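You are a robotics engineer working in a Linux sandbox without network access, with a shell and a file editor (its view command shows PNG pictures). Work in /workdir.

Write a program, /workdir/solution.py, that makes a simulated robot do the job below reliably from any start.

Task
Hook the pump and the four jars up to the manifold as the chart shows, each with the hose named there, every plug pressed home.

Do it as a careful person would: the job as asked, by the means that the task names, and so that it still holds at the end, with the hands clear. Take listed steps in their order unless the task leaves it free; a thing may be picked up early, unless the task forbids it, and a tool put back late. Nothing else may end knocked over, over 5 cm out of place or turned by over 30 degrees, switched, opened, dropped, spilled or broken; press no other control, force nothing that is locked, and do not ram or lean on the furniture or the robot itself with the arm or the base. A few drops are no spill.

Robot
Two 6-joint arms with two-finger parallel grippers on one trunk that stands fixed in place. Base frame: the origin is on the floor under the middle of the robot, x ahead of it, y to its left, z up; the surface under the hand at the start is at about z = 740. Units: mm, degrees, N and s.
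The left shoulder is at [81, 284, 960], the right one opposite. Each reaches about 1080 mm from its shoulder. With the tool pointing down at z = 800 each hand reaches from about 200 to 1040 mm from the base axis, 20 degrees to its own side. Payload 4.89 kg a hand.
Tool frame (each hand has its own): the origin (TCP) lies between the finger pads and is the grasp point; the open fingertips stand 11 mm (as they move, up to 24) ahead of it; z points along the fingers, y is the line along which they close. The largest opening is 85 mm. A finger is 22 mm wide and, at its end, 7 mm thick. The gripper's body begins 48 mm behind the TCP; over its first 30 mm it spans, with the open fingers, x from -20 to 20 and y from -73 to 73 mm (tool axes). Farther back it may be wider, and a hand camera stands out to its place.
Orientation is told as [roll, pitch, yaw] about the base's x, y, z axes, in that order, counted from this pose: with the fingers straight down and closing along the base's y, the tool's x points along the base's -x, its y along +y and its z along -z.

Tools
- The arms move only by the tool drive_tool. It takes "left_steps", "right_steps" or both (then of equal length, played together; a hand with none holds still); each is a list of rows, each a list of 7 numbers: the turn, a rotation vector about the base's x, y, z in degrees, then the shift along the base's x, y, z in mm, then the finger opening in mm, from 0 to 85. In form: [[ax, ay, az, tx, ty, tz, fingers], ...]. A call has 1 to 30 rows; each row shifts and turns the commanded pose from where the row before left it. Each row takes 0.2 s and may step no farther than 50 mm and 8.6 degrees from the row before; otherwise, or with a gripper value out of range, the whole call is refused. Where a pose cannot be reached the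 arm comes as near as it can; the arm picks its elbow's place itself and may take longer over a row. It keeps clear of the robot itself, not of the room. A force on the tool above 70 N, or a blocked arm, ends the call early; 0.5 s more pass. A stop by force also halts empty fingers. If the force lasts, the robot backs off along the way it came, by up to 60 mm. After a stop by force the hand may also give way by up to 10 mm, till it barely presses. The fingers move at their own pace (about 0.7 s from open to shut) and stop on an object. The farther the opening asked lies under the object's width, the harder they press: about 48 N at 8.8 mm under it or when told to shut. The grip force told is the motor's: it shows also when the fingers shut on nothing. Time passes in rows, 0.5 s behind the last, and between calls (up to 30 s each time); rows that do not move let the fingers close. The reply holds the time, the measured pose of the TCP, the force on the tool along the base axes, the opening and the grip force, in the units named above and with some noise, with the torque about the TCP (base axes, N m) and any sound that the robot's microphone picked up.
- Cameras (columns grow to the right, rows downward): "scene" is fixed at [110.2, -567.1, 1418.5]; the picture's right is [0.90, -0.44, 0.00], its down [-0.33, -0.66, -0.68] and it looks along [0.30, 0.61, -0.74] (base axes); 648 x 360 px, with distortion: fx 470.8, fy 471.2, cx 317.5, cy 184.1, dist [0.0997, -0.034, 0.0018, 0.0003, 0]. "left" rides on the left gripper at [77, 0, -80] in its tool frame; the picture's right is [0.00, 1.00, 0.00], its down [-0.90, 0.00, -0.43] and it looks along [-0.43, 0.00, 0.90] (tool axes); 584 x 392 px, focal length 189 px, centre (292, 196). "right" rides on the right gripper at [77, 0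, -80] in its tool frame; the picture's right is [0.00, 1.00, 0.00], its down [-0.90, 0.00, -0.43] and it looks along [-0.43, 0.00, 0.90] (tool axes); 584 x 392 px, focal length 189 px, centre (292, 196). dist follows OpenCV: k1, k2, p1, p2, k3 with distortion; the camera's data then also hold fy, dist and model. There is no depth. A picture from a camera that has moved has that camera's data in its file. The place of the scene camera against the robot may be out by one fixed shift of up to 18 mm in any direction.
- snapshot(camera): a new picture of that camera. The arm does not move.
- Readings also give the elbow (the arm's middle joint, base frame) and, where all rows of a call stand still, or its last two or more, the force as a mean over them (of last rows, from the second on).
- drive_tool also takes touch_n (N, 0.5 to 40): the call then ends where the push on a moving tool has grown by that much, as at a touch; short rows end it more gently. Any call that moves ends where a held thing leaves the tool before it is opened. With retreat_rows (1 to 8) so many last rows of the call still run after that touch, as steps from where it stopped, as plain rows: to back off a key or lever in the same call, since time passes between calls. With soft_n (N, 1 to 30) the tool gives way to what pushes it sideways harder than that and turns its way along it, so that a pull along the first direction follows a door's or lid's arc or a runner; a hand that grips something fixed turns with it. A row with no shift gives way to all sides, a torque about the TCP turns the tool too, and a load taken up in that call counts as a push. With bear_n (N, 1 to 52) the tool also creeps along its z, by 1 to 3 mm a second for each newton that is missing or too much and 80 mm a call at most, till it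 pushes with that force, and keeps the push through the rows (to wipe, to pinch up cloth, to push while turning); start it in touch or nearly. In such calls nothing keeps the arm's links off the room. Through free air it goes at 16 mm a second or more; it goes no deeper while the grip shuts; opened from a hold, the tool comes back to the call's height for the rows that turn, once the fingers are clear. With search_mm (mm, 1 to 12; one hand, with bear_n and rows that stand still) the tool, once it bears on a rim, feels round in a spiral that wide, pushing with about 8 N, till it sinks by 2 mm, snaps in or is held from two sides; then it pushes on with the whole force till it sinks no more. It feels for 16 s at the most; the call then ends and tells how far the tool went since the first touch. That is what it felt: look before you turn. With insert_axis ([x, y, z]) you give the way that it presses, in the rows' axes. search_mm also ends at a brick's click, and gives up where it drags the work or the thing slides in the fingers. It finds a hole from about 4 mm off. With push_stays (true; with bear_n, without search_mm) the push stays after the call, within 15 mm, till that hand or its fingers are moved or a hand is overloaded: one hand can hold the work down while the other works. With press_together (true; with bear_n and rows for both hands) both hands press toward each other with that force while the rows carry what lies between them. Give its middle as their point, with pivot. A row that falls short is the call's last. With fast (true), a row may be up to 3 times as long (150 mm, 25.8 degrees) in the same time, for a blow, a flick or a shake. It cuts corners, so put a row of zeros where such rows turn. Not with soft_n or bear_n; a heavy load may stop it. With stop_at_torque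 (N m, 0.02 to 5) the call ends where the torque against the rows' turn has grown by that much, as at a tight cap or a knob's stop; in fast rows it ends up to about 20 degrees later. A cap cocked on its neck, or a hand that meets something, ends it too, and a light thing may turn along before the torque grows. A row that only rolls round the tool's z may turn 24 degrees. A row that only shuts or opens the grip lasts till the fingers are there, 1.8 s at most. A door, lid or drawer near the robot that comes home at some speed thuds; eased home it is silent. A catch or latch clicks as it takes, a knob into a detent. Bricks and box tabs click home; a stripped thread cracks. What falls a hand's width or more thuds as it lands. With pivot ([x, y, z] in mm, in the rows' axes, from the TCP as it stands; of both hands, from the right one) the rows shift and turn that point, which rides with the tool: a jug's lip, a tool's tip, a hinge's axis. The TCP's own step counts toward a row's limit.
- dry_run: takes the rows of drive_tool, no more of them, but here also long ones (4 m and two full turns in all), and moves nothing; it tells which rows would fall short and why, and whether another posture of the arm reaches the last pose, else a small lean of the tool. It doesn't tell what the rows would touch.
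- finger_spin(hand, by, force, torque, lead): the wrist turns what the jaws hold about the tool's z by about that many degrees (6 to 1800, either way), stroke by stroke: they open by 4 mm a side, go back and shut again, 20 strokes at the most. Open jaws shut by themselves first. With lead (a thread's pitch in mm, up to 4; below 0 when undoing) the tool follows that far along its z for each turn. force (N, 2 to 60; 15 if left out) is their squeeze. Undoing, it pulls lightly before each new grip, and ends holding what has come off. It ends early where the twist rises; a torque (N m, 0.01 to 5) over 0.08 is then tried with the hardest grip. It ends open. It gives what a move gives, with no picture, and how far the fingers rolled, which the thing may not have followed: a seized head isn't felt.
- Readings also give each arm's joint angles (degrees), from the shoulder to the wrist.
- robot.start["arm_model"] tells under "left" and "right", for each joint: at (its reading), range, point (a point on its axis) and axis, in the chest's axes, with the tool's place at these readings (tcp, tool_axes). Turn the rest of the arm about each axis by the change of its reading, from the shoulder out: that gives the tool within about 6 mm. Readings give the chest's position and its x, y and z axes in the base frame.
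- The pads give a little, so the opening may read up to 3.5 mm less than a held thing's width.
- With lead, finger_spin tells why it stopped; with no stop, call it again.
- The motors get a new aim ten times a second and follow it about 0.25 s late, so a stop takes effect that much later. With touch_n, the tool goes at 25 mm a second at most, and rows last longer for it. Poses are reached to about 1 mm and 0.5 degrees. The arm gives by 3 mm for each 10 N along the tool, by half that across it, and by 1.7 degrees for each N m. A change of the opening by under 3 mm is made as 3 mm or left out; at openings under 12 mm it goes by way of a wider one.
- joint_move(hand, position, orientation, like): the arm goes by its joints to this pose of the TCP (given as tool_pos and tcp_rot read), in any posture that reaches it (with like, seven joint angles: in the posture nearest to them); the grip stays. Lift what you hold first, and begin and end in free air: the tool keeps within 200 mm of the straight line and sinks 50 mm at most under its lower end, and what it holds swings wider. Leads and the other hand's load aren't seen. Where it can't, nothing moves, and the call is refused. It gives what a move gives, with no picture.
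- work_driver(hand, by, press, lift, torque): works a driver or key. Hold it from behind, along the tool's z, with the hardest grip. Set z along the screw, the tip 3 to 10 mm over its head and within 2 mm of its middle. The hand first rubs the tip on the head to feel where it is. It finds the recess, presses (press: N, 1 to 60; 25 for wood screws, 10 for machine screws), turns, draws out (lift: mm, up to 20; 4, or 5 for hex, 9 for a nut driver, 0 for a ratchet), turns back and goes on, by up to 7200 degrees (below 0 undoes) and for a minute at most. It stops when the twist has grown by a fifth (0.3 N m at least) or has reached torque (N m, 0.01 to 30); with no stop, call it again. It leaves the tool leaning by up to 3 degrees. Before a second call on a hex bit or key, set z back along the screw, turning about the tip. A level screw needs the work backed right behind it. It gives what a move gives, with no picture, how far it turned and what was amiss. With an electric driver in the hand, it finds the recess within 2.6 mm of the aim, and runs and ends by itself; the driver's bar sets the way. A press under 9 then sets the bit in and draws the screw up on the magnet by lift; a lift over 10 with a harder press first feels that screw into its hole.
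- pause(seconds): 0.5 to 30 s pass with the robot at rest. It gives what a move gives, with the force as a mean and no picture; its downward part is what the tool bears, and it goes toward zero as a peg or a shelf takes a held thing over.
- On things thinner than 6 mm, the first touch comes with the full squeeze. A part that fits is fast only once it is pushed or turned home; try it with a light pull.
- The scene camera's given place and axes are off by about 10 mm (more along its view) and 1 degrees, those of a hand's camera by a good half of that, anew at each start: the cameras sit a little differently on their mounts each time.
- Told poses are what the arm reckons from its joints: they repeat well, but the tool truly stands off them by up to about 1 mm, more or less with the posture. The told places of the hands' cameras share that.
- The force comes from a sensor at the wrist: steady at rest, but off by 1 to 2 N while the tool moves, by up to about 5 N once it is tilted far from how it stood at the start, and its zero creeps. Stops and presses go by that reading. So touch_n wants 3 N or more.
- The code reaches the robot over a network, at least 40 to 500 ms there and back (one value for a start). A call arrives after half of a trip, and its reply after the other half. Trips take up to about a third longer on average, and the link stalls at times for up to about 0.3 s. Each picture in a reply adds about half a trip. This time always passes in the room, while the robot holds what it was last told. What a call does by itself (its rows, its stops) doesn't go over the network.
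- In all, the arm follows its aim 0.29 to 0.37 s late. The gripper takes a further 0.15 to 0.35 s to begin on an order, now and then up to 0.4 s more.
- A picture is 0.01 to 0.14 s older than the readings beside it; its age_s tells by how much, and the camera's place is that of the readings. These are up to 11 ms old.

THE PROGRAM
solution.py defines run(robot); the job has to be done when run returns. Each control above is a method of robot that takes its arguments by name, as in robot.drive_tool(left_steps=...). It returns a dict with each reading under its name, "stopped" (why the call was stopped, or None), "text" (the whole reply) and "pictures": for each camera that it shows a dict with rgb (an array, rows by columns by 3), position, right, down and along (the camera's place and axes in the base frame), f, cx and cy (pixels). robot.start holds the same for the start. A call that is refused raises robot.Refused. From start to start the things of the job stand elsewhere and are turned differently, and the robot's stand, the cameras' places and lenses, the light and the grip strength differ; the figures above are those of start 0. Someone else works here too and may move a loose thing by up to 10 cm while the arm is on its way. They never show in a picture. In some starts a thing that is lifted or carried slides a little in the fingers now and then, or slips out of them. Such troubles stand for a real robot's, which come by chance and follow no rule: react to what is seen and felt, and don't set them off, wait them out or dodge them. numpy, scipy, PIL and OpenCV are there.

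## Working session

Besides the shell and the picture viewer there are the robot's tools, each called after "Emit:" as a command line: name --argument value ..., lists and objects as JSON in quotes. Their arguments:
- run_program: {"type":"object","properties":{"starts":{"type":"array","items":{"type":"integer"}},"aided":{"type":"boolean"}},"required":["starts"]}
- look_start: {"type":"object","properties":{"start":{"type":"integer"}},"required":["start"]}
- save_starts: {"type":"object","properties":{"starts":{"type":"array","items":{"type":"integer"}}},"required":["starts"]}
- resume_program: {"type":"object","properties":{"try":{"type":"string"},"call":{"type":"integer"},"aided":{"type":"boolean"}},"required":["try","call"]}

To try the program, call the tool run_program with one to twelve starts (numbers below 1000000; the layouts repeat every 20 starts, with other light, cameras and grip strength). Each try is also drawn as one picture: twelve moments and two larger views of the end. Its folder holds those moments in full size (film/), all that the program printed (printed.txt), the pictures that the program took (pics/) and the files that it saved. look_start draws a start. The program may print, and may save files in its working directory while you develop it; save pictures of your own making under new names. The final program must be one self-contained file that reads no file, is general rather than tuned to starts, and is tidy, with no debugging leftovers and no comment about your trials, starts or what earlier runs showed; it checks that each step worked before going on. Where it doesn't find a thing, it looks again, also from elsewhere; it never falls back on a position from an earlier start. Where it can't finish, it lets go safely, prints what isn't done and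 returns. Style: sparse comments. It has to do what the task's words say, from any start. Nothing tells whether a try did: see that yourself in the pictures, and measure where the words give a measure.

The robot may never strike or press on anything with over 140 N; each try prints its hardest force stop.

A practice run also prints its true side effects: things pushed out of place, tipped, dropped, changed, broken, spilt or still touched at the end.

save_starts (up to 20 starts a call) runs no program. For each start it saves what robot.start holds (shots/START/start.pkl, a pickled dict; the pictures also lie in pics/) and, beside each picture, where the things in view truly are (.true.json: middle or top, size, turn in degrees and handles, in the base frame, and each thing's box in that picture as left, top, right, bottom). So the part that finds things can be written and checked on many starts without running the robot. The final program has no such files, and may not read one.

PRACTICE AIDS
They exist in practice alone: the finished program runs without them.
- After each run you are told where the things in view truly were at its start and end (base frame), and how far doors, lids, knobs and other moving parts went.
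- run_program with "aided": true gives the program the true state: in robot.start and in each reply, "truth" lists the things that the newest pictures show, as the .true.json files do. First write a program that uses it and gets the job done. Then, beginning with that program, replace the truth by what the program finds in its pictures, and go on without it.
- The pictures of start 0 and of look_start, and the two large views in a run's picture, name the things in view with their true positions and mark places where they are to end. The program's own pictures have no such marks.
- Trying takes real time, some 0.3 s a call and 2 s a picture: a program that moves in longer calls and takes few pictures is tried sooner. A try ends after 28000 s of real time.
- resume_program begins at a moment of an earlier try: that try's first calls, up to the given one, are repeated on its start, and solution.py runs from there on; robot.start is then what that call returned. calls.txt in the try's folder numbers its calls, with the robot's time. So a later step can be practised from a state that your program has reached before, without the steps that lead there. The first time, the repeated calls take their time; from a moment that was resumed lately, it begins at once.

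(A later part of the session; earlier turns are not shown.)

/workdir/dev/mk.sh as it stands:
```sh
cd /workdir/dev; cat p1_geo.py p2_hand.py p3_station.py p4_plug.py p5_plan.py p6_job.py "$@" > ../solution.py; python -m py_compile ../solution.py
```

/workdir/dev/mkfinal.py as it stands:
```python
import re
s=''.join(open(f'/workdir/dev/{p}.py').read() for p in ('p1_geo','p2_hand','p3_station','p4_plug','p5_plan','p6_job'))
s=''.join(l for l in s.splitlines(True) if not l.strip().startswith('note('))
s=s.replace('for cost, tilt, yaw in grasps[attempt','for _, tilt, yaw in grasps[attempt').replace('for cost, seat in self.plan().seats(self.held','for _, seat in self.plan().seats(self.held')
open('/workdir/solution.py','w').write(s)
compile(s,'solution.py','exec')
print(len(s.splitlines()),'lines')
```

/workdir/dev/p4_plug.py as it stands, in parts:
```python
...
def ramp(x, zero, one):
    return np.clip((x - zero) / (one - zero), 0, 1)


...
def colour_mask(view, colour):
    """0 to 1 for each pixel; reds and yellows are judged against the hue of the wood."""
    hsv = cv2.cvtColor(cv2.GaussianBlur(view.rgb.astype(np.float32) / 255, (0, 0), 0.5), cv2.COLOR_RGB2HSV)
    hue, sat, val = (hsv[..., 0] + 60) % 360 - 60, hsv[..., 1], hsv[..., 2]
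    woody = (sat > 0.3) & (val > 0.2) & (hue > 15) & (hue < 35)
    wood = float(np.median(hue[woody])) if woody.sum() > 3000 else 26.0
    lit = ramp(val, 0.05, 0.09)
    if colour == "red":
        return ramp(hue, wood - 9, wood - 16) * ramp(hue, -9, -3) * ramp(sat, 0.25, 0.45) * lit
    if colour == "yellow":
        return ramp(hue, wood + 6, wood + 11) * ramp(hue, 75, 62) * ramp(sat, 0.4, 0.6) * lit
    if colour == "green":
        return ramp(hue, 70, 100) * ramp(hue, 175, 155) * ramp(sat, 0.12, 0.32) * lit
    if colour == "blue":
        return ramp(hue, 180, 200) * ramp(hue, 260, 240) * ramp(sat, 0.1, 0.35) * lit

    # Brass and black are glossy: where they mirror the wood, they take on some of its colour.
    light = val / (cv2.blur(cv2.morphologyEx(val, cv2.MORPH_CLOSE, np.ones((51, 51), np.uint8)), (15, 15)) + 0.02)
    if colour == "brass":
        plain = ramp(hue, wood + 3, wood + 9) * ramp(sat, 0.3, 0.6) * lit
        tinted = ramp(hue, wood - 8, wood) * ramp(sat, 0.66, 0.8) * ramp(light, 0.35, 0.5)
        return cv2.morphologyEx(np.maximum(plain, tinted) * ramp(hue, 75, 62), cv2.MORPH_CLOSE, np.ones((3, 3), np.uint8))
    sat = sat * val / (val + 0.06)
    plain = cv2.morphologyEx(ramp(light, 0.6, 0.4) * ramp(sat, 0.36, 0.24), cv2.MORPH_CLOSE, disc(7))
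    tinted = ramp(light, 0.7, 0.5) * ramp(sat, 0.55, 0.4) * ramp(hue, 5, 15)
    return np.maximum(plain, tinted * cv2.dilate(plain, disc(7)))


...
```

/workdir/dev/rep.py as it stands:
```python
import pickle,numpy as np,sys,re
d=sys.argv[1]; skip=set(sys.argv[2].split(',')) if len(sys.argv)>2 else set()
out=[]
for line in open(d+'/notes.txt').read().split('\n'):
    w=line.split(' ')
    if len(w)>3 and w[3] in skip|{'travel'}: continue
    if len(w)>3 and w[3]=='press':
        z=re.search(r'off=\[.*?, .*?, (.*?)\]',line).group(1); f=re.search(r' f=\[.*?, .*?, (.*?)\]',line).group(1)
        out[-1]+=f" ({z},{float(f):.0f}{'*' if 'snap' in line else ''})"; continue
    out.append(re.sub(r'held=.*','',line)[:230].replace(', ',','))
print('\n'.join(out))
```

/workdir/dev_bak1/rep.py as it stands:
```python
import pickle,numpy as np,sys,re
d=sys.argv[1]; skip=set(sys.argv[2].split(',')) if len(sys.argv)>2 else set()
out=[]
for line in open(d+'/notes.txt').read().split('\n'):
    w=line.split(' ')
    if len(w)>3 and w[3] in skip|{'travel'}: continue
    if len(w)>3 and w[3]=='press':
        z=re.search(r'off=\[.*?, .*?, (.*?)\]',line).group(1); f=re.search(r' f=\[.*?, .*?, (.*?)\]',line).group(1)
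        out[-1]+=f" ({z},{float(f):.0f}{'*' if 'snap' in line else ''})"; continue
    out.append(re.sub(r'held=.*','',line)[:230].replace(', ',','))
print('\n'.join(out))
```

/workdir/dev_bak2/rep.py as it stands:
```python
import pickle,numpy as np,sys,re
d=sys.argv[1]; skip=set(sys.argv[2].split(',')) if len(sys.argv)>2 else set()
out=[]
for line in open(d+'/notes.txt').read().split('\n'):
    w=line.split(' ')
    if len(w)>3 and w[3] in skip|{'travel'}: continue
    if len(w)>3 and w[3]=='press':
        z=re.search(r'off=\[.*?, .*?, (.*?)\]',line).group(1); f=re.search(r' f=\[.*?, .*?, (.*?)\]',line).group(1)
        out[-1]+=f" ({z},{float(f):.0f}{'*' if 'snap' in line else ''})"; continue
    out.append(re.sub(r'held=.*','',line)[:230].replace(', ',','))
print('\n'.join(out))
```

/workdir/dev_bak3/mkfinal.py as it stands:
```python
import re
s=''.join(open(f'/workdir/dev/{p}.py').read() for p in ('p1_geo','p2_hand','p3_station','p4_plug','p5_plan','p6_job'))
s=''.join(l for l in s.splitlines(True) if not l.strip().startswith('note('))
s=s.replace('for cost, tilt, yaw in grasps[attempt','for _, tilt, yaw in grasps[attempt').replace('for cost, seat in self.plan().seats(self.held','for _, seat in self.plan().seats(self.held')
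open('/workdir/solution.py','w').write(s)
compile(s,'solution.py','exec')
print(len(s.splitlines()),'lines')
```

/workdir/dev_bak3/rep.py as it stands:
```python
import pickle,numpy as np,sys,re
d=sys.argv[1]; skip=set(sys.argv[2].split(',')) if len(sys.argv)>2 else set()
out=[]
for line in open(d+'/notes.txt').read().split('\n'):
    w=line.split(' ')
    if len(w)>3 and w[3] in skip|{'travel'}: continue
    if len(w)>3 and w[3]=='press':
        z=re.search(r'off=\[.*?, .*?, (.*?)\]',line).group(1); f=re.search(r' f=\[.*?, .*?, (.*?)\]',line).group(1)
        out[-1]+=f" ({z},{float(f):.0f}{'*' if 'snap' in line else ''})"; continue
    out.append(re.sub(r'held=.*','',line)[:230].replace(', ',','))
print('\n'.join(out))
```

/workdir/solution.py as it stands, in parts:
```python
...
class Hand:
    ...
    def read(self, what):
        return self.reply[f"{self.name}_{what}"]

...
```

```bash
cd /workdir; python dev/rep.py runs/019_start327 dry,found,hole,pregrasp,down,grasp | cut -c1-170 | sed -E 's/ f=\[[^]]*\]//' | head -70; grep -c " dry " runs/019_start327/notes.txt; python - <<'E'
import glob,re,numpy as np
D=[];F=[]
for d in glob.glob('/workdir/runs/019_*'):
    L=[l for l in open(d+'/notes.txt')]
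    for a,b in zip(L,L[1:]):
        if ' press ' in a and 'snap' in a and ' press ' in b:
            z=lambda l:float(re.search(r'off=\[.*?, .*?, (.*?)\]',l).group(1)); f=lambda l:float(re.search(r' f=\[.*?, .*?, (.*?)\]',l).group(1))
            D.append(z(a)-z(b));F.append((f(a),f(b)))
print(len(D),np.percentile(D,[0,10,50,90,100]),np.percentile(F,[0,50,90,100],axis=0))
E
```

```text
c5 t7 p1 spot scores=(0.76)
c22 t27 p6 calibrated n=46 views=5 origin=[492.8,125.9,740.8] yaw=0.22 fix=[0.6,2.5,3.2,0.1,0.1,0.6]
c39 t54 p11 calibrated n=47 views=5 origin=[493.0,125.1,740.4] yaw=0.04 fix=[0.0,-3.2,-5.2,-0.5,-0.5,0.5]
c66 t107 p18 seat port=PUMP port turn=10.0 pitch=-35.0 cost=3.8
c70 t112 p19 touch tap=(0,0) off=[0.3,0.4,13.2,-0.0,-0.3] (11.9,9) (11.8,19)
c74 t116 p19 tug stopped=None height=16.8
c76 t119 p19 touch tap=(3,0) off=[2.8,0.5,13.4,0.1,0.2] (11.8,10) (11.7,18)
c80 t123 p19 tug stopped=None height=16.5
c82 t125 p19 touch tap=(-3,0) off=[-3.2,-0.2,13.4,0.1,0.0] (11.9,10) (11.6,18)
c86 t129 p19 tug stopped=None height=16.4
c88 t132 p19 touch tap=(6,0) off=[5.9,1.1,13.4,0.1,0.0] (11.9,9) (11.6,19)
c92 t136 p19 tug stopped=None height=16.3
c94 t138 p19 touch tap=(-6,0) off=[-6.2,-0.9,13.5,0.2,0.3] (11.8,10) (11.6,18)
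c98 t142 p19 tug stopped=None height=17.2
c100 t145 p19 touch tap=(0,3) off=[-0.4,3.2,13.1,0.2,-0.2] (11.9,10) (11.8,17)
c104 t149 p19 tug stopped=None height=16.1
c106 t151 p19 touch tap=(0,-3) off=[0.3,-2.9,10.6,-0.3,-0.1] (11.7,8) (9.4,11) (8.6,18) (7.5,27) (7.4,32)
c116 t163 p19 shoulder off=[-0.3,-1.1,6.1,-0.2,0.6] stands=True (8.1,9) (7.8,21) (7.5,29) (4.9,33) (1.6,37*) (1.5,45)
c127 t178 p20 seated port=PUMP port stands=True snapped=True pic=False
c155 t223 p27 seat port=pump turn=-90.0 pitch=-50.0 cost=2.0
c159 t229 p28 touch tap=(0,0) off=[1.0,0.0,8.9,0.4,-0.2] (11.2,10) (8.9,13) (7.2,24) (5.9,31)
c168 t240 p28 shoulder off=[-0.1,0.4,3.9,0.0,-0.2] stands=True (5.9,13) (5.4,28) (3.7,38*) (3.5,46)
c177 t251 p29 seated port=pump stands=True snapped=True pic=False
c197 t284 p33 seat port=corn jar turn=70.0 pitch=-40.0 cost=14.5
c201 t290 p34 touch tap=(0,0) off=[0.5,0.0,9.6,0.4,-0.1] (11.4,8) (8.8,10) (8.2,16) (6.7,23) (3.0,24*) (2.3,28)
c211 t302 p35 seated port=corn jar stands=True snapped=True pic=False
c230 t335 p39 seat port=CORN port turn=-0.0 pitch=-40.0 cost=0.0
c234 t341 p40 touch tap=(0,0) off=[-0.3,-0.3,10.9,0.2,-0.2] (11.8,9) (11.7,19)
c238 t345 p40 tug stopped=None height=15.7
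c240 t348 p40 touch tap=(3,0) off=[3.3,-0.4,7.9,0.1,0.2] (11.5,7) (9.1,9) (8.1,17) (3.9,18*) (2.8,24)
c249 t360 p41 seated port=CORN port stands=True snapped=True pic=False
c288 t400 p45 seat port=BEANS port turn=-0.0 pitch=-60.0 cost=23.8
c292 t406 p46 touch tap=(0,0) off=[0.2,-0.4,8.1,-0.0,0.1] (11.6,8) (9.2,10) (8.6,16) (8.6,15) (8.6,16) (8.5,15) (8.5,15) (8.5,15) (8.5,15) (8.5,15) (8.5,
c312 t426 p46 shoulder off=[-0.6,0.0,7.8,-0.4,-0.4] stands=True (9.8,10) (9.4,18) (8.1,26) (6.8,33) (6.4,42) (6.0,53)
c324 t440 p46 shoulder off=[0.0,-0.2,5.4,0.4,-0.3] stands=True (7.5,10) (7.2,20) (6.9,29) (6.7,38) (6.3,50) (2.5,51*) (2.3,56)
c336 t454 p47 seated port=BEANS port stands=True snapped=True pic=False
c356 t490 p51 seat port=beans jar turn=110.0 pitch=-40.0 cost=2.0
c360 t496 p52 touch tap=(0,0) off=[0.5,-0.0,12.1,0.3,0.2] (12.0,8) (7.1,6) (6.0,14) (4.8,20) (0.7,19*) (0.7,26)
c370 t508 p53 seated port=beans jar stands=True snapped=True pic=False
c389 t538 p57 seat port=APPLE port turn=-0.0 pitch=-45.0 cost=7.2
c393 t544 p58 touch tap=(0,0) off=[0.2,-0.2,9.6,-0.4,-0.2] (11.6,9) (10.1,14) (7.9,19) (6.6,27) (5.8,31)
c403 t556 p58 shoulder off=[-0.1,-0.2,5.6,0.2,0.3] stands=True (7.2,9) (6.8,20) (6.7,30) (6.4,39) (2.0,40*) (1.9,48)
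c414 t571 p59 seated port=APPLE port stands=True snapped=True pic=False
c433 t602 p63 seat port=apple jar turn=120.0 pitch=-40.0 cost=7.1
c437 t608 p64 touch tap=(0,0) off=[1.0,-0.8,9.5,-0.1,0.1] (11.9,7) (8.9,11) (8.2,18) (7.4,23) (6.2,29)
c447 t621 p64 shoulder off=[-0.6,0.3,3.5,-0.0,0.0] stands=True (5.5,9) (5.2,18) (5.0,27) (3.7,34*) (3.6,41)
c457 t633 p65 seated port=apple jar stands=True snapped=True pic=False
c476 t664 p69 seat port=PEAS port turn=-0.0 pitch=-60.0 cost=13.2
c480 t671 p70 touch tap=(0,0) off=[0.1,-0.2,7.9,-0.4,0.3] (10.0,5) (8.4,10) (7.1,16) (6.6,18) (6.6,18) (6.6,18) (6.6,18) (6.6,18) (6.6,18) (6.6,18) (6.6
c500 t692 p70 shoulder off=[-0.0,-0.1,5.5,0.1,0.1] stands=True (7.5,10) (5.0,14*) (3.3,21) (3.1,27)
c509 t703 p71 seated port=PEAS port stands=True snapped=True pic=False
c528 t732 p75 seat port=peas jar turn=100.0 pitch=-65.0 cost=0.0
c532 t738 p76 touch tap=(0,0) off=[0.1,0.2,8.6,0.3,0.1] (11.8,8) (9.2,12) (8.4,18) (6.9,24) (3.0,24*) (2.7,33)
c542 t750 p77 seated port=peas jar stands=True snapped=True pic=False

17
99 [-0.3   0.1   0.2   0.92  2.2 ] [[13.9  19.7 ]
 [26.6  33.3 ]
 [41.86 47.94]
 [54.4  58.4 ]]
```

```bash
cd /workdir; rm -rf dev_bak4; cp -r dev dev_bak4; cd dev; python mkfinal.py; cd ..; awk 'length>120{print FILENAME": "FNR": "length}' solution.py; grep -n "note(\|open(\|pickle\|truth\|print(\|#" solution.py | cut -c1-150; python - <<'E'
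import ast,re
src=open('/workdir/solution.py').read(); t=ast.parse(src)
names=[n.name for n in ast.walk(t) if isinstance(n,(ast.FunctionDef,ast.ClassDef))]+[x.id for n in t.body if isinstance(n,ast.Assign) for tg in n.targets for x in ast.walk(tg) if isinstance(x,ast.Name)]+[(a.asname or a.name) for n in t.body if isinstance(n,(ast.Import,ast.ImportFrom)) for a in n.names]
print('used once:',[n for n in names if len(re.findall(r'\b'+n+r'\b',src))<2])
for f in ast.walk(t):
    if isinstance(f,ast.FunctionDef):
        st={x.id for x in ast.walk(f) if isinstance(x,ast.Name) and isinstance(x.ctx,ast.Store)}|{a.arg for a in f.args.args}
        ld={x.id for x in ast.walk(f) if isinstance(x,ast.Name) and isinstance(x.ctx,ast.Load)}
        if st-ld-{'_','self'}: print(f.name,st-ld-{'_','self'})
attrs={x.attr for x in ast.walk(t) if isinstance(x,ast.Attribute) and isinstance(x.ctx,ast.Store)}-{x.attr for x in ast.walk(t) if isinstance(x,ast.Attribute) and isinstance(x.ctx,ast.Load)}
print('attrs never read',attrs)
E
```

```text
1259 lines
solution.py: 521: 122
21:# The station's frame: origin on the table under its middle, x toward the jars, y to the left.
455:# Probes on a plug's outline: place along and across the axis, bulge toward the eye, outward direction.
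516:    # Brass and black are glossy: where they mirror the wood, they take on some of its colour.
877:# The chart: each hose's colour and length, the side that it lies on, and its two ports in working order.
1249:        print(f"Stopped: {trouble}")
1259:    print("Not done: " + "; ".join(undone) if undone else "All ten plugs have snapped home.")
used once: ['run']
attrs never read set()
```

```bash
cd /workdir/dev; python - <<'E'
s=open('p4_plug.py').read()
a="""        return cv2.morphologyEx(np.maximum(plain, tinted) * ramp(hue, 75, 62), cv2.MORPH_CLOSE, np.ones((3, 3), np.uint8))
"""
b="""        mask = np.maximum(plain, tinted) * ramp(hue, 75, 62)
        return cv2.morphologyEx(mask, cv2.MORPH_CLOSE, np.ones((3, 3), np.uint8))
"""
assert a in s; open('p4_plug.py','w').write(s.replace(a,b))
E
python mkfinal.py; cp ../solution.py /workdir/dev/final_v1.py; md5sum ../solution.py
```

```text
1260 lines
a56bb13383cd4df5c75d2527a3de1dc8  ../solution.py
```

Emit:
run_program --starts '[1400,1423,1447,1469,1492,1513,1535,1558,1566,1579]'

```text
start 1400: the program ran to its end; ended at 694 s after 397 calls; force stops 0; side effects: none; picture: runs/020_start1400/film.png
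truly, at the start (base frame, mm): black hose middle [397.0, 460.0, 753.0]; black hose plug middle [292.0, 472.0, 756.0], turned 40.0 degrees; black hose plug middle [294.0, 434.0, 756.0], turned -34.0 degrees; yellow hose middle [426.0, 537.0, 752.0]; yellow hose plug middle [288.0, 548.0, 756.0], turned 17.0 degrees; yellow hose plug middle [290.0, 510.0, 756.0], turned -10.0 degrees; red hose middle [425.0, -212.0, 752.0]; red hose plug middle [291.0, -173.0, 756.0], turned 1.0 degrees; red hose plug middle [286.0, -211.0, 756.0], turned -18.0 degrees; blue hose middle [413.0, -290.0, 752.0]; blue hose plug middle [280.0, -250.0, 756.0], turned 2.0 degrees; blue hose plug middle [274.0, -288.0, 756.0], turned -22.0 degrees; green hose middle [437.0, -134.0, 752.0]; green hose plug middle [303.0, -96.0, 756.0], turned 5.0 degrees; green hose plug middle [297.0, -133.0, 756.0], turned -19.0 degrees; peas jar with adapter middle [511.0, 33.0, 825.0], turned -86.0 degrees
truly, at the end (base frame, mm): black hose middle [378.0, 250.0, 908.0]; black hose plug middle [376.0, 308.0, 820.0], turned 123.0 degrees; black hose plug middle [372.0, 213.0, 792.0], turned -146.0 degrees; yellow hose middle [399.0, 215.0, 914.0]; yellow hose plug middle [384.0, 57.0, 792.0], turned 125.0 degrees; yellow hose plug middle [489.0, 321.0, 904.0], turned -104.0 degrees; red hose middle [416.0, 225.0, 962.0]; red hose plug middle [376.0, 161.0, 792.0], turned -176.0 degrees; red hose plug middle [497.0, 225.0, 904.0], turned -67.0 degrees; blue hose middle [484.0, 107.0, 884.0]; blue hose plug middle [388.0, 5.0, 792.0], turned -176.0 degrees; blue hose plug middle [504.0, 129.0, 904.0], turned 4.0 degrees; green hose middle [470.0, 95.0, 902.0]; green hose plug middle [380.0, 109.0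, 792.0], turned -176.0 degrees; green hose plug middle [511.0, 34.0, 904.0], turned -15.0 degrees; long hose board middle [401.0, -209.0, 744.0], turned -99.0 degrees
All ten plugs have snapped home.

start 1423: the program ran to its end; ended at 679 s after 439 calls; force stops 0; side effects: none; picture: runs/020_start1423/film.png
truly, at the start (base frame, mm): black hose middle [429.0, 496.0, 753.0]; black hose plug middle [326.0, 519.0, 756.0], turned 35.0 degrees; black hose plug middle [324.0, 481.0, 756.0], turned -39.0 degrees; yellow hose middle [465.0, 571.0, 752.0]; yellow hose plug middle [328.0, 595.0, 756.0], turned 12.0 degrees; yellow hose plug middle [327.0, 557.0, 756.0], turned -15.0 degrees; red hose middle [492.0, -163.0, 752.0]; red hose plug middle [360.0, -116.0, 756.0], turned -2.0 degrees; red hose plug middle [352.0, -153.0, 756.0], turned -22.0 degrees; blue hose middle [475.0, -240.0, 752.0]; blue hose plug middle [344.0, -192.0, 756.0], turned -1.0 degrees; blue hose plug middle [336.0, -229.0, 756.0], turned -25.0 degrees; green hose middle [507.0, -85.0, 752.0]; green hose plug middle [376.0, -39.0, 756.0], turned 1.0 degrees; green hose plug middle [368.0, -77.0, 756.0], turned -22.0 degrees; short hose board middle [440.0, 534.0, 744.0], turned -92.0 degrees
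truly, at the end (base frame, mm): black hose middle [437.0, 305.0, 906.0]; black hose plug middle [423.0, 364.0, 820.0], turned 122.0 degrees; black hose plug middle [412.0, 269.0, 792.0], turned -141.0 degrees; yellow hose middle [443.0, 267.0, 909.0]; yellow hose plug middle [413.0, 113.0, 792.0], turned 122.0 degrees; yellow hose plug middle [537.0, 368.0, 904.0], turned -108.0 degrees; red hose middle [528.0, 265.0, 904.0]; red hose plug middle [412.0, 217.0, 792.0], turned 179.0 degrees; red hose plug middle [537.0, 272.0, 905.0], turned -12.0 degrees; blue hose middle [446.0, 187.0, 901.0]; blue hose plug middle [413.0, 61.0, 792.0], turned -180.0 degrees; blue hose plug middle [537.0, 176.0, 905.0], turned -2.0 degrees; green hose middle [497.0, 150.0, 921.0]; green hose plug middle [412.0, 165.0, 792.0], turned -180.0 degrees; green hose plug middle [537.0, 80.0, 904.0], turned -49.0 degrees
All ten plugs have snapped home.

start 1447: the program ran to its end; ended at 803 s after 418 calls; force stops 0; side effects: none; picture: runs/020_start1447/film.png
truly, at the start (base frame, mm): black hose middle [445.0, 387.0, 753.0]; yellow hose middle [476.0, 464.0, 752.0]; red hose middle [475.0, -232.0, 752.0]; red hose plug middle [337.0, -207.0, 756.0], turned 7.0 degrees; red hose plug middle [336.0, -245.0, 756.0], turned -13.0 degrees; blue hose middle [471.0, -312.0, 752.0]; blue hose plug middle [334.0, -285.0, 756.0], turned 8.0 degrees; blue hose plug middle [332.0, -323.0, 756.0], turned -16.0 degrees; green hose middle [478.0, -153.0, 752.0]; green hose plug middle [341.0, -129.0, 756.0], turned 11.0 degrees; green hose plug middle [339.0, -167.0, 756.0], turned -13.0 degrees; corn jar with adapter middle [554.0, 269.0, 825.0], turned -90.0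 degrees; beans jar with adapter middle [554.0, 173.0, 825.0], turned -90.0 degrees; peas jar with adapter middle [554.0, -19.0, 825.0], turned -90.0 degrees; long hose board middle [450.0, -231.0, 744.0], turned -93.0 degrees; short hose board middle [453.0, 425.0, 744.0], turned -88.0 degrees
truly, at the end (base frame, mm): black hose middle [450.0, 206.0, 907.0]; black hose plug middle [440.0, 265.0, 820.0], turned 122.0 degrees; black hose plug middle [429.0, 170.0, 792.0], turned -172.0 degrees; yellow hose middle [457.0, 179.0, 907.0]; yellow hose plug middle [429.0, 14.0, 792.0], turned 127.0 degrees; yellow hose plug middle [553.0, 269.0, 904.0], turned -109.0 degrees; red hose middle [488.0, 196.0, 948.0]; red hose plug middle [429.0, 118.0, 792.0], turned 180.0 degrees; red hose plug middle [554.0, 173.0, 904.0], turned -69.0 degrees; blue hose middle [461.0, 86.0, 907.0]; blue hose plug middle [429.0, -38.0, 792.0], turned -180.0 degrees; blue hose plug middle [554.0, 77.0, 904.0], turned -1.0 degrees; green hose middle [543.0, 37.0, 904.0]; green hose plug middle [429.0, 66.0, 792.0], turned 177.0 degrees; green hose plug middle [554.0, -19.0, 904.0], turned -26.0 degrees; long hose board middle [450.0, -231.0, 744.0], turned -93.0 degrees
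All ten plugs have snapped home.

start 1469: the program ran to its end; ended at 734 s after 453 calls; force stops 0; side effects: none; picture: runs/020_start1469/film.png
truly, at the start (base frame, mm): black hose middle [402.0, 595.0, 753.0]; black hose plug middle [297.0, 609.0, 756.0], turned 40.0 degrees; black hose plug middle [299.0, 571.0, 756.0], turned -35.0 degrees; yellow hose middle [432.0, 673.0, 752.0]; yellow hose plug middle [293.0, 685.0, 756.0], turned 16.0 degrees; yellow hose plug middle [295.0, 647.0, 756.0], turned -11.0 degrees; red hose middle [436.0, -34.0, 752.0]; red hose plug middle [298.0, -11.0, 756.0], turned 8.0 degrees; red hose plug middle [297.0, -49.0, 756.0], turned -11.0 degrees; blue hose middle [434.0, -113.0, 752.0]; blue hose plug middle [296.0, -89.0, 756.0], turned 9.0 degrees; blue hose plug middle [295.0, -127.0, 756.0], turned -15.0 degrees; green hose middle [438.0, 45.0, 752.0]; green hose plug middle [300.0, 67.0, 756.0], turned 12.0 degrees; green hose plug middle [299.0, 29.0, 756.0], turned -12.0 degrees; peas jar with adapter middle [493.0, 179.0, 825.0], turned -90.0 degrees
truly, at the end (base frame, mm): black hose middle [381.0, 409.0, 908.0]; black hose plug middle [377.0, 462.0, 820.0], turned 145.0 degrees; black hose plug middle [367.0, 367.0, 792.0], turned -111.0 degrees; yellow hose middle [392.0, 381.0, 901.0]; yellow hose plug middle [368.0, 212.0, 792.0], turned 151.0 degrees; yellow hose plug middle [491.0, 467.0, 904.0], turned -109.0 degrees; red hose middle [425.0, 397.0, 946.0]; red hose plug middle [367.0, 315.0, 792.0], turned -159.0 degrees; red hose plug middle [491.0, 371.0, 904.0], turned -69.0 degrees; blue hose middle [471.0, 256.0, 884.0]; blue hose plug middle [368.0, 159.0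, 792.0], turned -179.0 degrees; blue hose plug middle [492.0, 275.0, 904.0], turned -2.0 degrees; green hose middle [433.0, 287.0, 950.0]; green hose plug middle [367.0, 263.0, 792.0], turned -178.0 degrees; green hose plug middle [493.0, 179.0, 904.0], turned -18.0 degrees
All ten plugs have snapped home.

start 1492: the program ran to its end; ended at 605 s after 409 calls; force stops 0; side effects: none; picture: runs/020_start1492/film.png
truly, at the start (base frame, mm): black hose middle [498.0, 561.0, 753.0]; black hose plug middle [393.0, 574.0, 756.0], turned 40.0 degrees; black hose plug middle [396.0, 536.0, 756.0], turned -34.0 degrees; yellow hose middle [527.0, 639.0, 752.0]; yellow hose plug middle [389.0, 650.0, 756.0], turned 17.0 degrees; yellow hose plug middle [391.0, 612.0, 756.0], turned -10.0 degrees; red hose middle [536.0, -80.0, 752.0]; red hose plug middle [398.0, -61.0, 756.0], turned 10.0 degrees; red hose plug middle [398.0, -99.0, 756.0], turned -10.0 degrees; blue hose middle [536.0, -159.0, 752.0]; blue hose plug middle [398.0, -139.0, 756.0], turned 10.0 degrees; blue hose plug middle [398.0, -177.0, 756.0], turned -13.0 degrees; green hose middle [536.0, -1.0, 752.0]; green hose plug middle [398.0, 17.0, 756.0], turned 13.0 degrees; green hose plug middle [398.0, -21.0, 756.0], turned -11.0 degrees; corn jar with adapter middle [604.0, 419.0, 825.0], turned -90.0 degrees
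truly, at the end (base frame, mm): black hose middle [499.0, 357.0, 907.0]; black hose plug middle [490.0, 415.0, 821.0], turned 121.0 degrees; black hose plug middle [479.0, 320.0, 792.0], turned -141.0 degrees; yellow hose middle [507.0, 328.0, 906.0]; yellow hose plug middle [479.0, 164.0, 792.0], turned 121.0 degrees; yellow hose plug middle [603.0, 419.0, 904.0], turned -108.0 degrees; red hose middle [542.0, 347.0, 947.0]; red hose plug middle [479.0, 268.0, 792.0], turned -170.0 degrees; red hose plug middle [604.0, 323.0, 904.0], turned -71.0 degrees; blue hose middle [512.0, 237.0, 907.0]; blue hose plug middle [479.0, 112.0, 792.0], turned -178.0 degrees; blue hose plug middle [604.0, 227.0, 904.0], turned -1.0 degrees; green hose middle [558.0, 201.0, 921.0]; green hose plug middle [479.0, 216.0, 792.0], turned -179.0 degrees; green hose plug middle [604.0, 131.0, 904.0], turned -20.0 degrees
All ten plugs have snapped home.

start 1513: the program ran to its end; ended at 738 s after 432 calls; force stops 0; side effects: none; picture: runs/020_start1513/film.png
truly, at the start (base frame, mm): black hose middle [581.0, 581.0, 753.0]; black hose plug middle [475.0, 573.0, 756.0], turned 52.0 degrees; black hose plug middle [485.0, 537.0, 756.0], turned -23.0 degrees; yellow hose middle [594.0, 664.0, 752.0]; yellow hose plug middle [456.0, 647.0, 756.0], turned 28.0 degrees; yellow hose plug middle [466.0, 610.0, 756.0], turned 1.0 degrees; red hose middle [571.0, -86.0, 752.0]; red hose plug middle [433.0, -66.0, 756.0], turned 9.0 degrees; red hose plug middle [433.0, -104.0, 756.0], turned -10.0 degrees; blue hose middle [571.0, -165.0, 752.0]; blue hose plug middle [433.0, -144.0, 756.0], turned 10.0 degrees; blue hose plug middle [432.0, -183.0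, 756.0], turned -14.0 degrees; green hose middle [571.0, -7.0, 752.0]; green hose plug middle [433.0, 12.0, 756.0], turned 13.0 degrees; green hose plug middle [433.0, -26.0, 756.0], turned -11.0 degrees; corn jar with adapter middle [654.0, 419.0, 825.0], turned -90.0 degrees
truly, at the end (base frame, mm): black hose middle [541.0, 362.0, 909.0]; black hose plug middle [540.0, 415.0, 821.0], turned -180.0 degrees; black hose plug middle [529.0, 320.0, 792.0], turned -149.0 degrees; yellow hose middle [559.0, 329.0, 912.0]; yellow hose plug middle [529.0, 165.0, 792.0], turned 121.0 degrees; yellow hose plug middle [654.0, 419.0, 904.0], turned -108.0 degrees; red hose middle [586.0, 355.0, 936.0]; red hose plug middle [529.0, 268.0, 792.0], turned -171.0 degrees; red hose plug middle [654.0, 323.0, 905.0], turned -71.0 degrees; blue hose middle [562.0, 236.0, 907.0]; blue hose plug middle [529.0, 112.0, 792.0], turned 179.0 degrees; blue hose plug middle [654.0, 227.0, 904.0], turned -2.0 degrees; green hose middle [639.0, 199.0, 919.0]; green hose plug middle [529.0, 216.0, 792.0], turned 178.0 degrees; green hose plug middle [653.0, 132.0, 904.0], turned -20.0 degrees
All ten plugs have snapped home.

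start 1535: the program ran to its end; ended at 698 s after 469 calls; force stops 0; side effects: none; picture: runs/020_start1535/film.png
truly, at the start (base frame, mm): black hose middle [473.0, 574.0, 753.0]; black hose plug middle [368.0, 566.0, 756.0], turned 52.0 degrees; black hose plug middle [378.0, 529.0, 756.0], turned -22.0 degrees; yellow hose middle [487.0, 656.0, 752.0]; yellow hose plug middle [349.0, 639.0, 756.0], turned 28.0 degrees; yellow hose plug middle [358.0, 602.0, 756.0], turned 1.0 degrees; red hose middle [508.0, -87.0, 752.0]; red hose plug middle [369.0, -71.0, 756.0], turned 11.0 degrees; red hose plug middle [370.0, -109.0, 756.0], turned -9.0 degrees; blue hose middle [509.0, -166.0, 752.0]; blue hose plug middle [370.0, -149.0, 756.0], turned 11.0 degrees; blue hose plug middle [371.0, -187.0, 756.0], turned -12.0 degrees; green hose middle [506.0, -8.0, 752.0]; green hose plug middle [367.0, 7.0, 756.0], turned 14.0 degrees; green hose plug middle [368.0, -31.0, 756.0], turned -10.0 degrees; peas jar with adapter middle [536.0, 129.0, 825.0], turned -90.0 degrees
truly, at the end (base frame, mm): black hose middle [418.0, 354.0, 909.0]; black hose plug middle [421.0, 413.0, 820.0], turned 123.0 degrees; black hose plug middle [410.0, 318.0, 792.0], turned -131.0 degrees; yellow hose middle [437.0, 324.0, 908.0]; yellow hose plug middle [412.0, 162.0, 792.0], turned 124.0 degrees; yellow hose plug middle [535.0, 417.0, 904.0], turned -108.0 degrees; red hose middle [456.0, 340.0, 956.0]; red hose plug middle [411.0, 266.0, 792.0], turned -171.0 degrees; red hose plug middle [536.0, 321.0, 904.0], turned -68.0 degrees; blue hose middle [517.0, 207.0, 881.0]; blue hose plug middle [412.0, 110.0, 792.0], turned -178.0 degrees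; blue hose plug middle [536.0, 226.0, 904.0], turned -2.0 degrees; green hose middle [528.0, 198.0, 919.0]; green hose plug middle [411.0, 214.0, 792.0], turned -179.0 degrees; green hose plug middle [537.0, 129.0, 904.0], turned -18.0 degrees
All ten plugs have snapped home.

start 1558: the program ran to its end; ended at 656 s after 415 calls; force stops 0; side effects: none; picture: runs/020_start1558/film.png
truly, at the start (base frame, mm): black hose middle [524.0, 523.0, 753.0]; black hose plug middle [419.0, 523.0, 756.0], turned 47.0 degrees; black hose plug middle [425.0, 485.0, 756.0], turned -27.0 degrees; yellow hose middle [544.0, 603.0, 752.0]; yellow hose plug middle [405.0, 598.0, 756.0], turned 24.0 degrees; yellow hose plug middle [412.0, 560.0, 756.0], turned -4.0 degrees; red hose middle [543.0, -162.0, 752.0]; red hose plug middle [410.0, -118.0, 756.0], turned -1.0 degrees; red hose plug middle [403.0, -156.0, 756.0], turned -20.0 degrees; blue hose middle [528.0, -239.0, 752.0]; blue hose plug middle [396.0, -195.0, 756.0], turned 0.0 degrees; blue hose plug middle [389.0, -232.0, 756.0], turned -24.0 degrees; green hose middle [557.0, -84.0, 752.0]; green hose plug middle [424.0, -41.0, 756.0], turned 3.0 degrees; green hose plug middle [417.0, -79.0, 756.0], turned -21.0 degrees; corn jar with adapter middle [588.0, 367.0, 825.0], turned -90.0 degrees
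truly, at the end (base frame, mm): black hose middle [490.0, 304.0, 905.0]; black hose plug middle [474.0, 364.0, 820.0], turned 121.0 degrees; black hose plug middle [463.0, 269.0, 792.0], turned -151.0 degrees; yellow hose middle [496.0, 265.0, 910.0]; yellow hose plug middle [462.0, 114.0, 792.0], turned 120.0 degrees; yellow hose plug middle [588.0, 368.0, 904.0], turned -108.0 degrees; red hose middle [560.0, 253.0, 897.0]; red hose plug middle [462.0, 217.0, 792.0], turned -180.0 degrees; red hose plug middle [588.0, 272.0, 905.0], turned -10.0 degrees; blue hose middle [452.0, 152.0, 918.0]; blue hose plug middle [461.0, 61.0, 793.0], turned -178.0 degrees; blue hose plug middle [587.0, 176.0, 904.0], turned -1.0 degrees; green hose middle [585.0, 148.0, 920.0]; green hose plug middle [462.0, 165.0, 792.0], turned -180.0 degrees; green hose plug middle [587.0, 79.0, 904.0], turned -81.0 degrees
All ten plugs have snapped home.

start 1566: the program ran to its end; ended at 673 s after 424 calls; force stops 0; side effects: none; picture: runs/020_start1566/film.png
truly, at the start (base frame, mm): black hose middle [414.0, 551.0, 753.0]; black hose plug middle [309.0, 560.0, 756.0], turned 42.0 degrees; black hose plug middle [312.0, 522.0, 756.0], turned -32.0 degrees; yellow hose middle [440.0, 629.0, 752.0]; yellow hose plug middle [302.0, 636.0, 756.0], turned 19.0 degrees; yellow hose plug middle [305.0, 598.0, 756.0], turned -8.0 degrees; red hose middle [453.0, -94.0, 752.0]; red hose plug middle [315.0, -74.0, 756.0], turned 9.0 degrees; red hose plug middle [314.0, -112.0, 756.0], turned -10.0 degrees; blue hose middle [452.0, -173.0, 752.0]; blue hose plug middle [314.0, -152.0, 756.0], turned 10.0 degrees; blue hose plug middle [314.0, -190.0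, 756.0], turned -13.0 degrees; green hose middle [453.0, -14.0, 752.0]; green hose plug middle [315.0, 4.0, 756.0], turned 13.0 degrees; green hose plug middle [315.0, -34.0, 756.0], turned -11.0 degrees; corn jar with adapter middle [504.0, 419.0, 825.0], turned -90.0 degrees
truly, at the end (base frame, mm): black hose middle [395.0, 360.0, 908.0]; black hose plug middle [390.0, 415.0, 820.0], turned 130.0 degrees; black hose plug middle [379.0, 320.0, 792.0], turned -122.0 degrees; yellow hose middle [407.0, 331.0, 905.0]; yellow hose plug middle [379.0, 164.0, 792.0], turned 145.0 degrees; yellow hose plug middle [504.0, 419.0, 904.0], turned -107.0 degrees; red hose middle [439.0, 357.0, 933.0]; red hose plug middle [379.0, 268.0, 792.0], turned -169.0 degrees; red hose plug middle [504.0, 323.0, 904.0], turned -69.0 degrees; blue hose middle [411.0, 236.0, 908.0]; blue hose plug middle [379.0, 113.0, 792.0], turned 175.0 degrees; blue hose plug middle [504.0, 228.0, 904.0], turned 0.0 degrees; green hose middle [458.0, 201.0, 921.0]; green hose plug middle [379.0, 216.0, 792.0], turned 180.0 degrees; green hose plug middle [504.0, 132.0, 904.0], turned -20.0 degrees
All ten plugs have snapped home.

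start 1579: the program ran to its end; ended at 662 s after 400 calls; force stops 0; side effects: none; picture: runs/020_start1579/film.png
truly, at the start (base frame, mm): black hose middle [590.0, 491.0, 753.0]; black hose plug middle [486.0, 476.0, 756.0], turned 55.0 degrees; black hose plug middle [498.0, 440.0, 756.0], turned -19.0 degrees; yellow hose middle [598.0, 574.0, 752.0]; yellow hose plug middle [462.0, 548.0, 756.0], turned 32.0 degrees; yellow hose plug middle [474.0, 512.0, 756.0], turned 5.0 degrees; red hose middle [601.0, -190.0, 752.0]; red hose plug middle [465.0, -160.0, 756.0], turned 5.0 degrees; red hose plug middle [462.0, -198.0, 756.0], turned -15.0 degrees; blue hose middle [595.0, -269.0, 752.0]; blue hose plug middle [459.0, -238.0, 756.0], turned 6.0 degrees; blue hose plug middle [456.0, -276.0, 756.0], turned -18.0 degrees; green hose middle [607.0, -111.0, 752.0]; green hose plug middle [471.0, -82.0, 756.0], turned 9.0 degrees; green hose plug middle [468.0, -120.0, 756.0], turned -15.0 degrees; peas jar with adapter middle [654.0, 31.0, 825.0], turned -90.0 degrees
truly, at the end (base frame, mm): black hose middle [554.0, 255.0, 906.0]; black hose plug middle [540.0, 315.0, 820.0], turned 121.0 degrees; black hose plug middle [529.0, 220.0, 792.0], turned -161.0 degrees; yellow hose middle [562.0, 216.0, 913.0]; yellow hose plug middle [529.0, 64.0, 792.0], turned 120.0 degrees; yellow hose plug middle [654.0, 319.0, 904.0], turned -108.0 degrees; red hose middle [651.0, 211.0, 905.0]; red hose plug middle [529.0, 168.0, 792.0], turned 176.0 degrees; red hose plug middle [654.0, 223.0, 905.0], turned -41.0 degrees; blue hose middle [633.0, 107.0, 884.0]; blue hose plug middle [529.0, 12.0, 792.0], turned 179.0 degrees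; blue hose plug middle [654.0, 127.0, 904.0], turned -5.0 degrees; green hose middle [646.0, 103.0, 924.0]; green hose plug middle [529.0, 116.0, 792.0], turned 180.0 degrees; green hose plug middle [654.0, 31.0, 904.0], turned -20.0 degrees
All ten plugs have snapped home.
```

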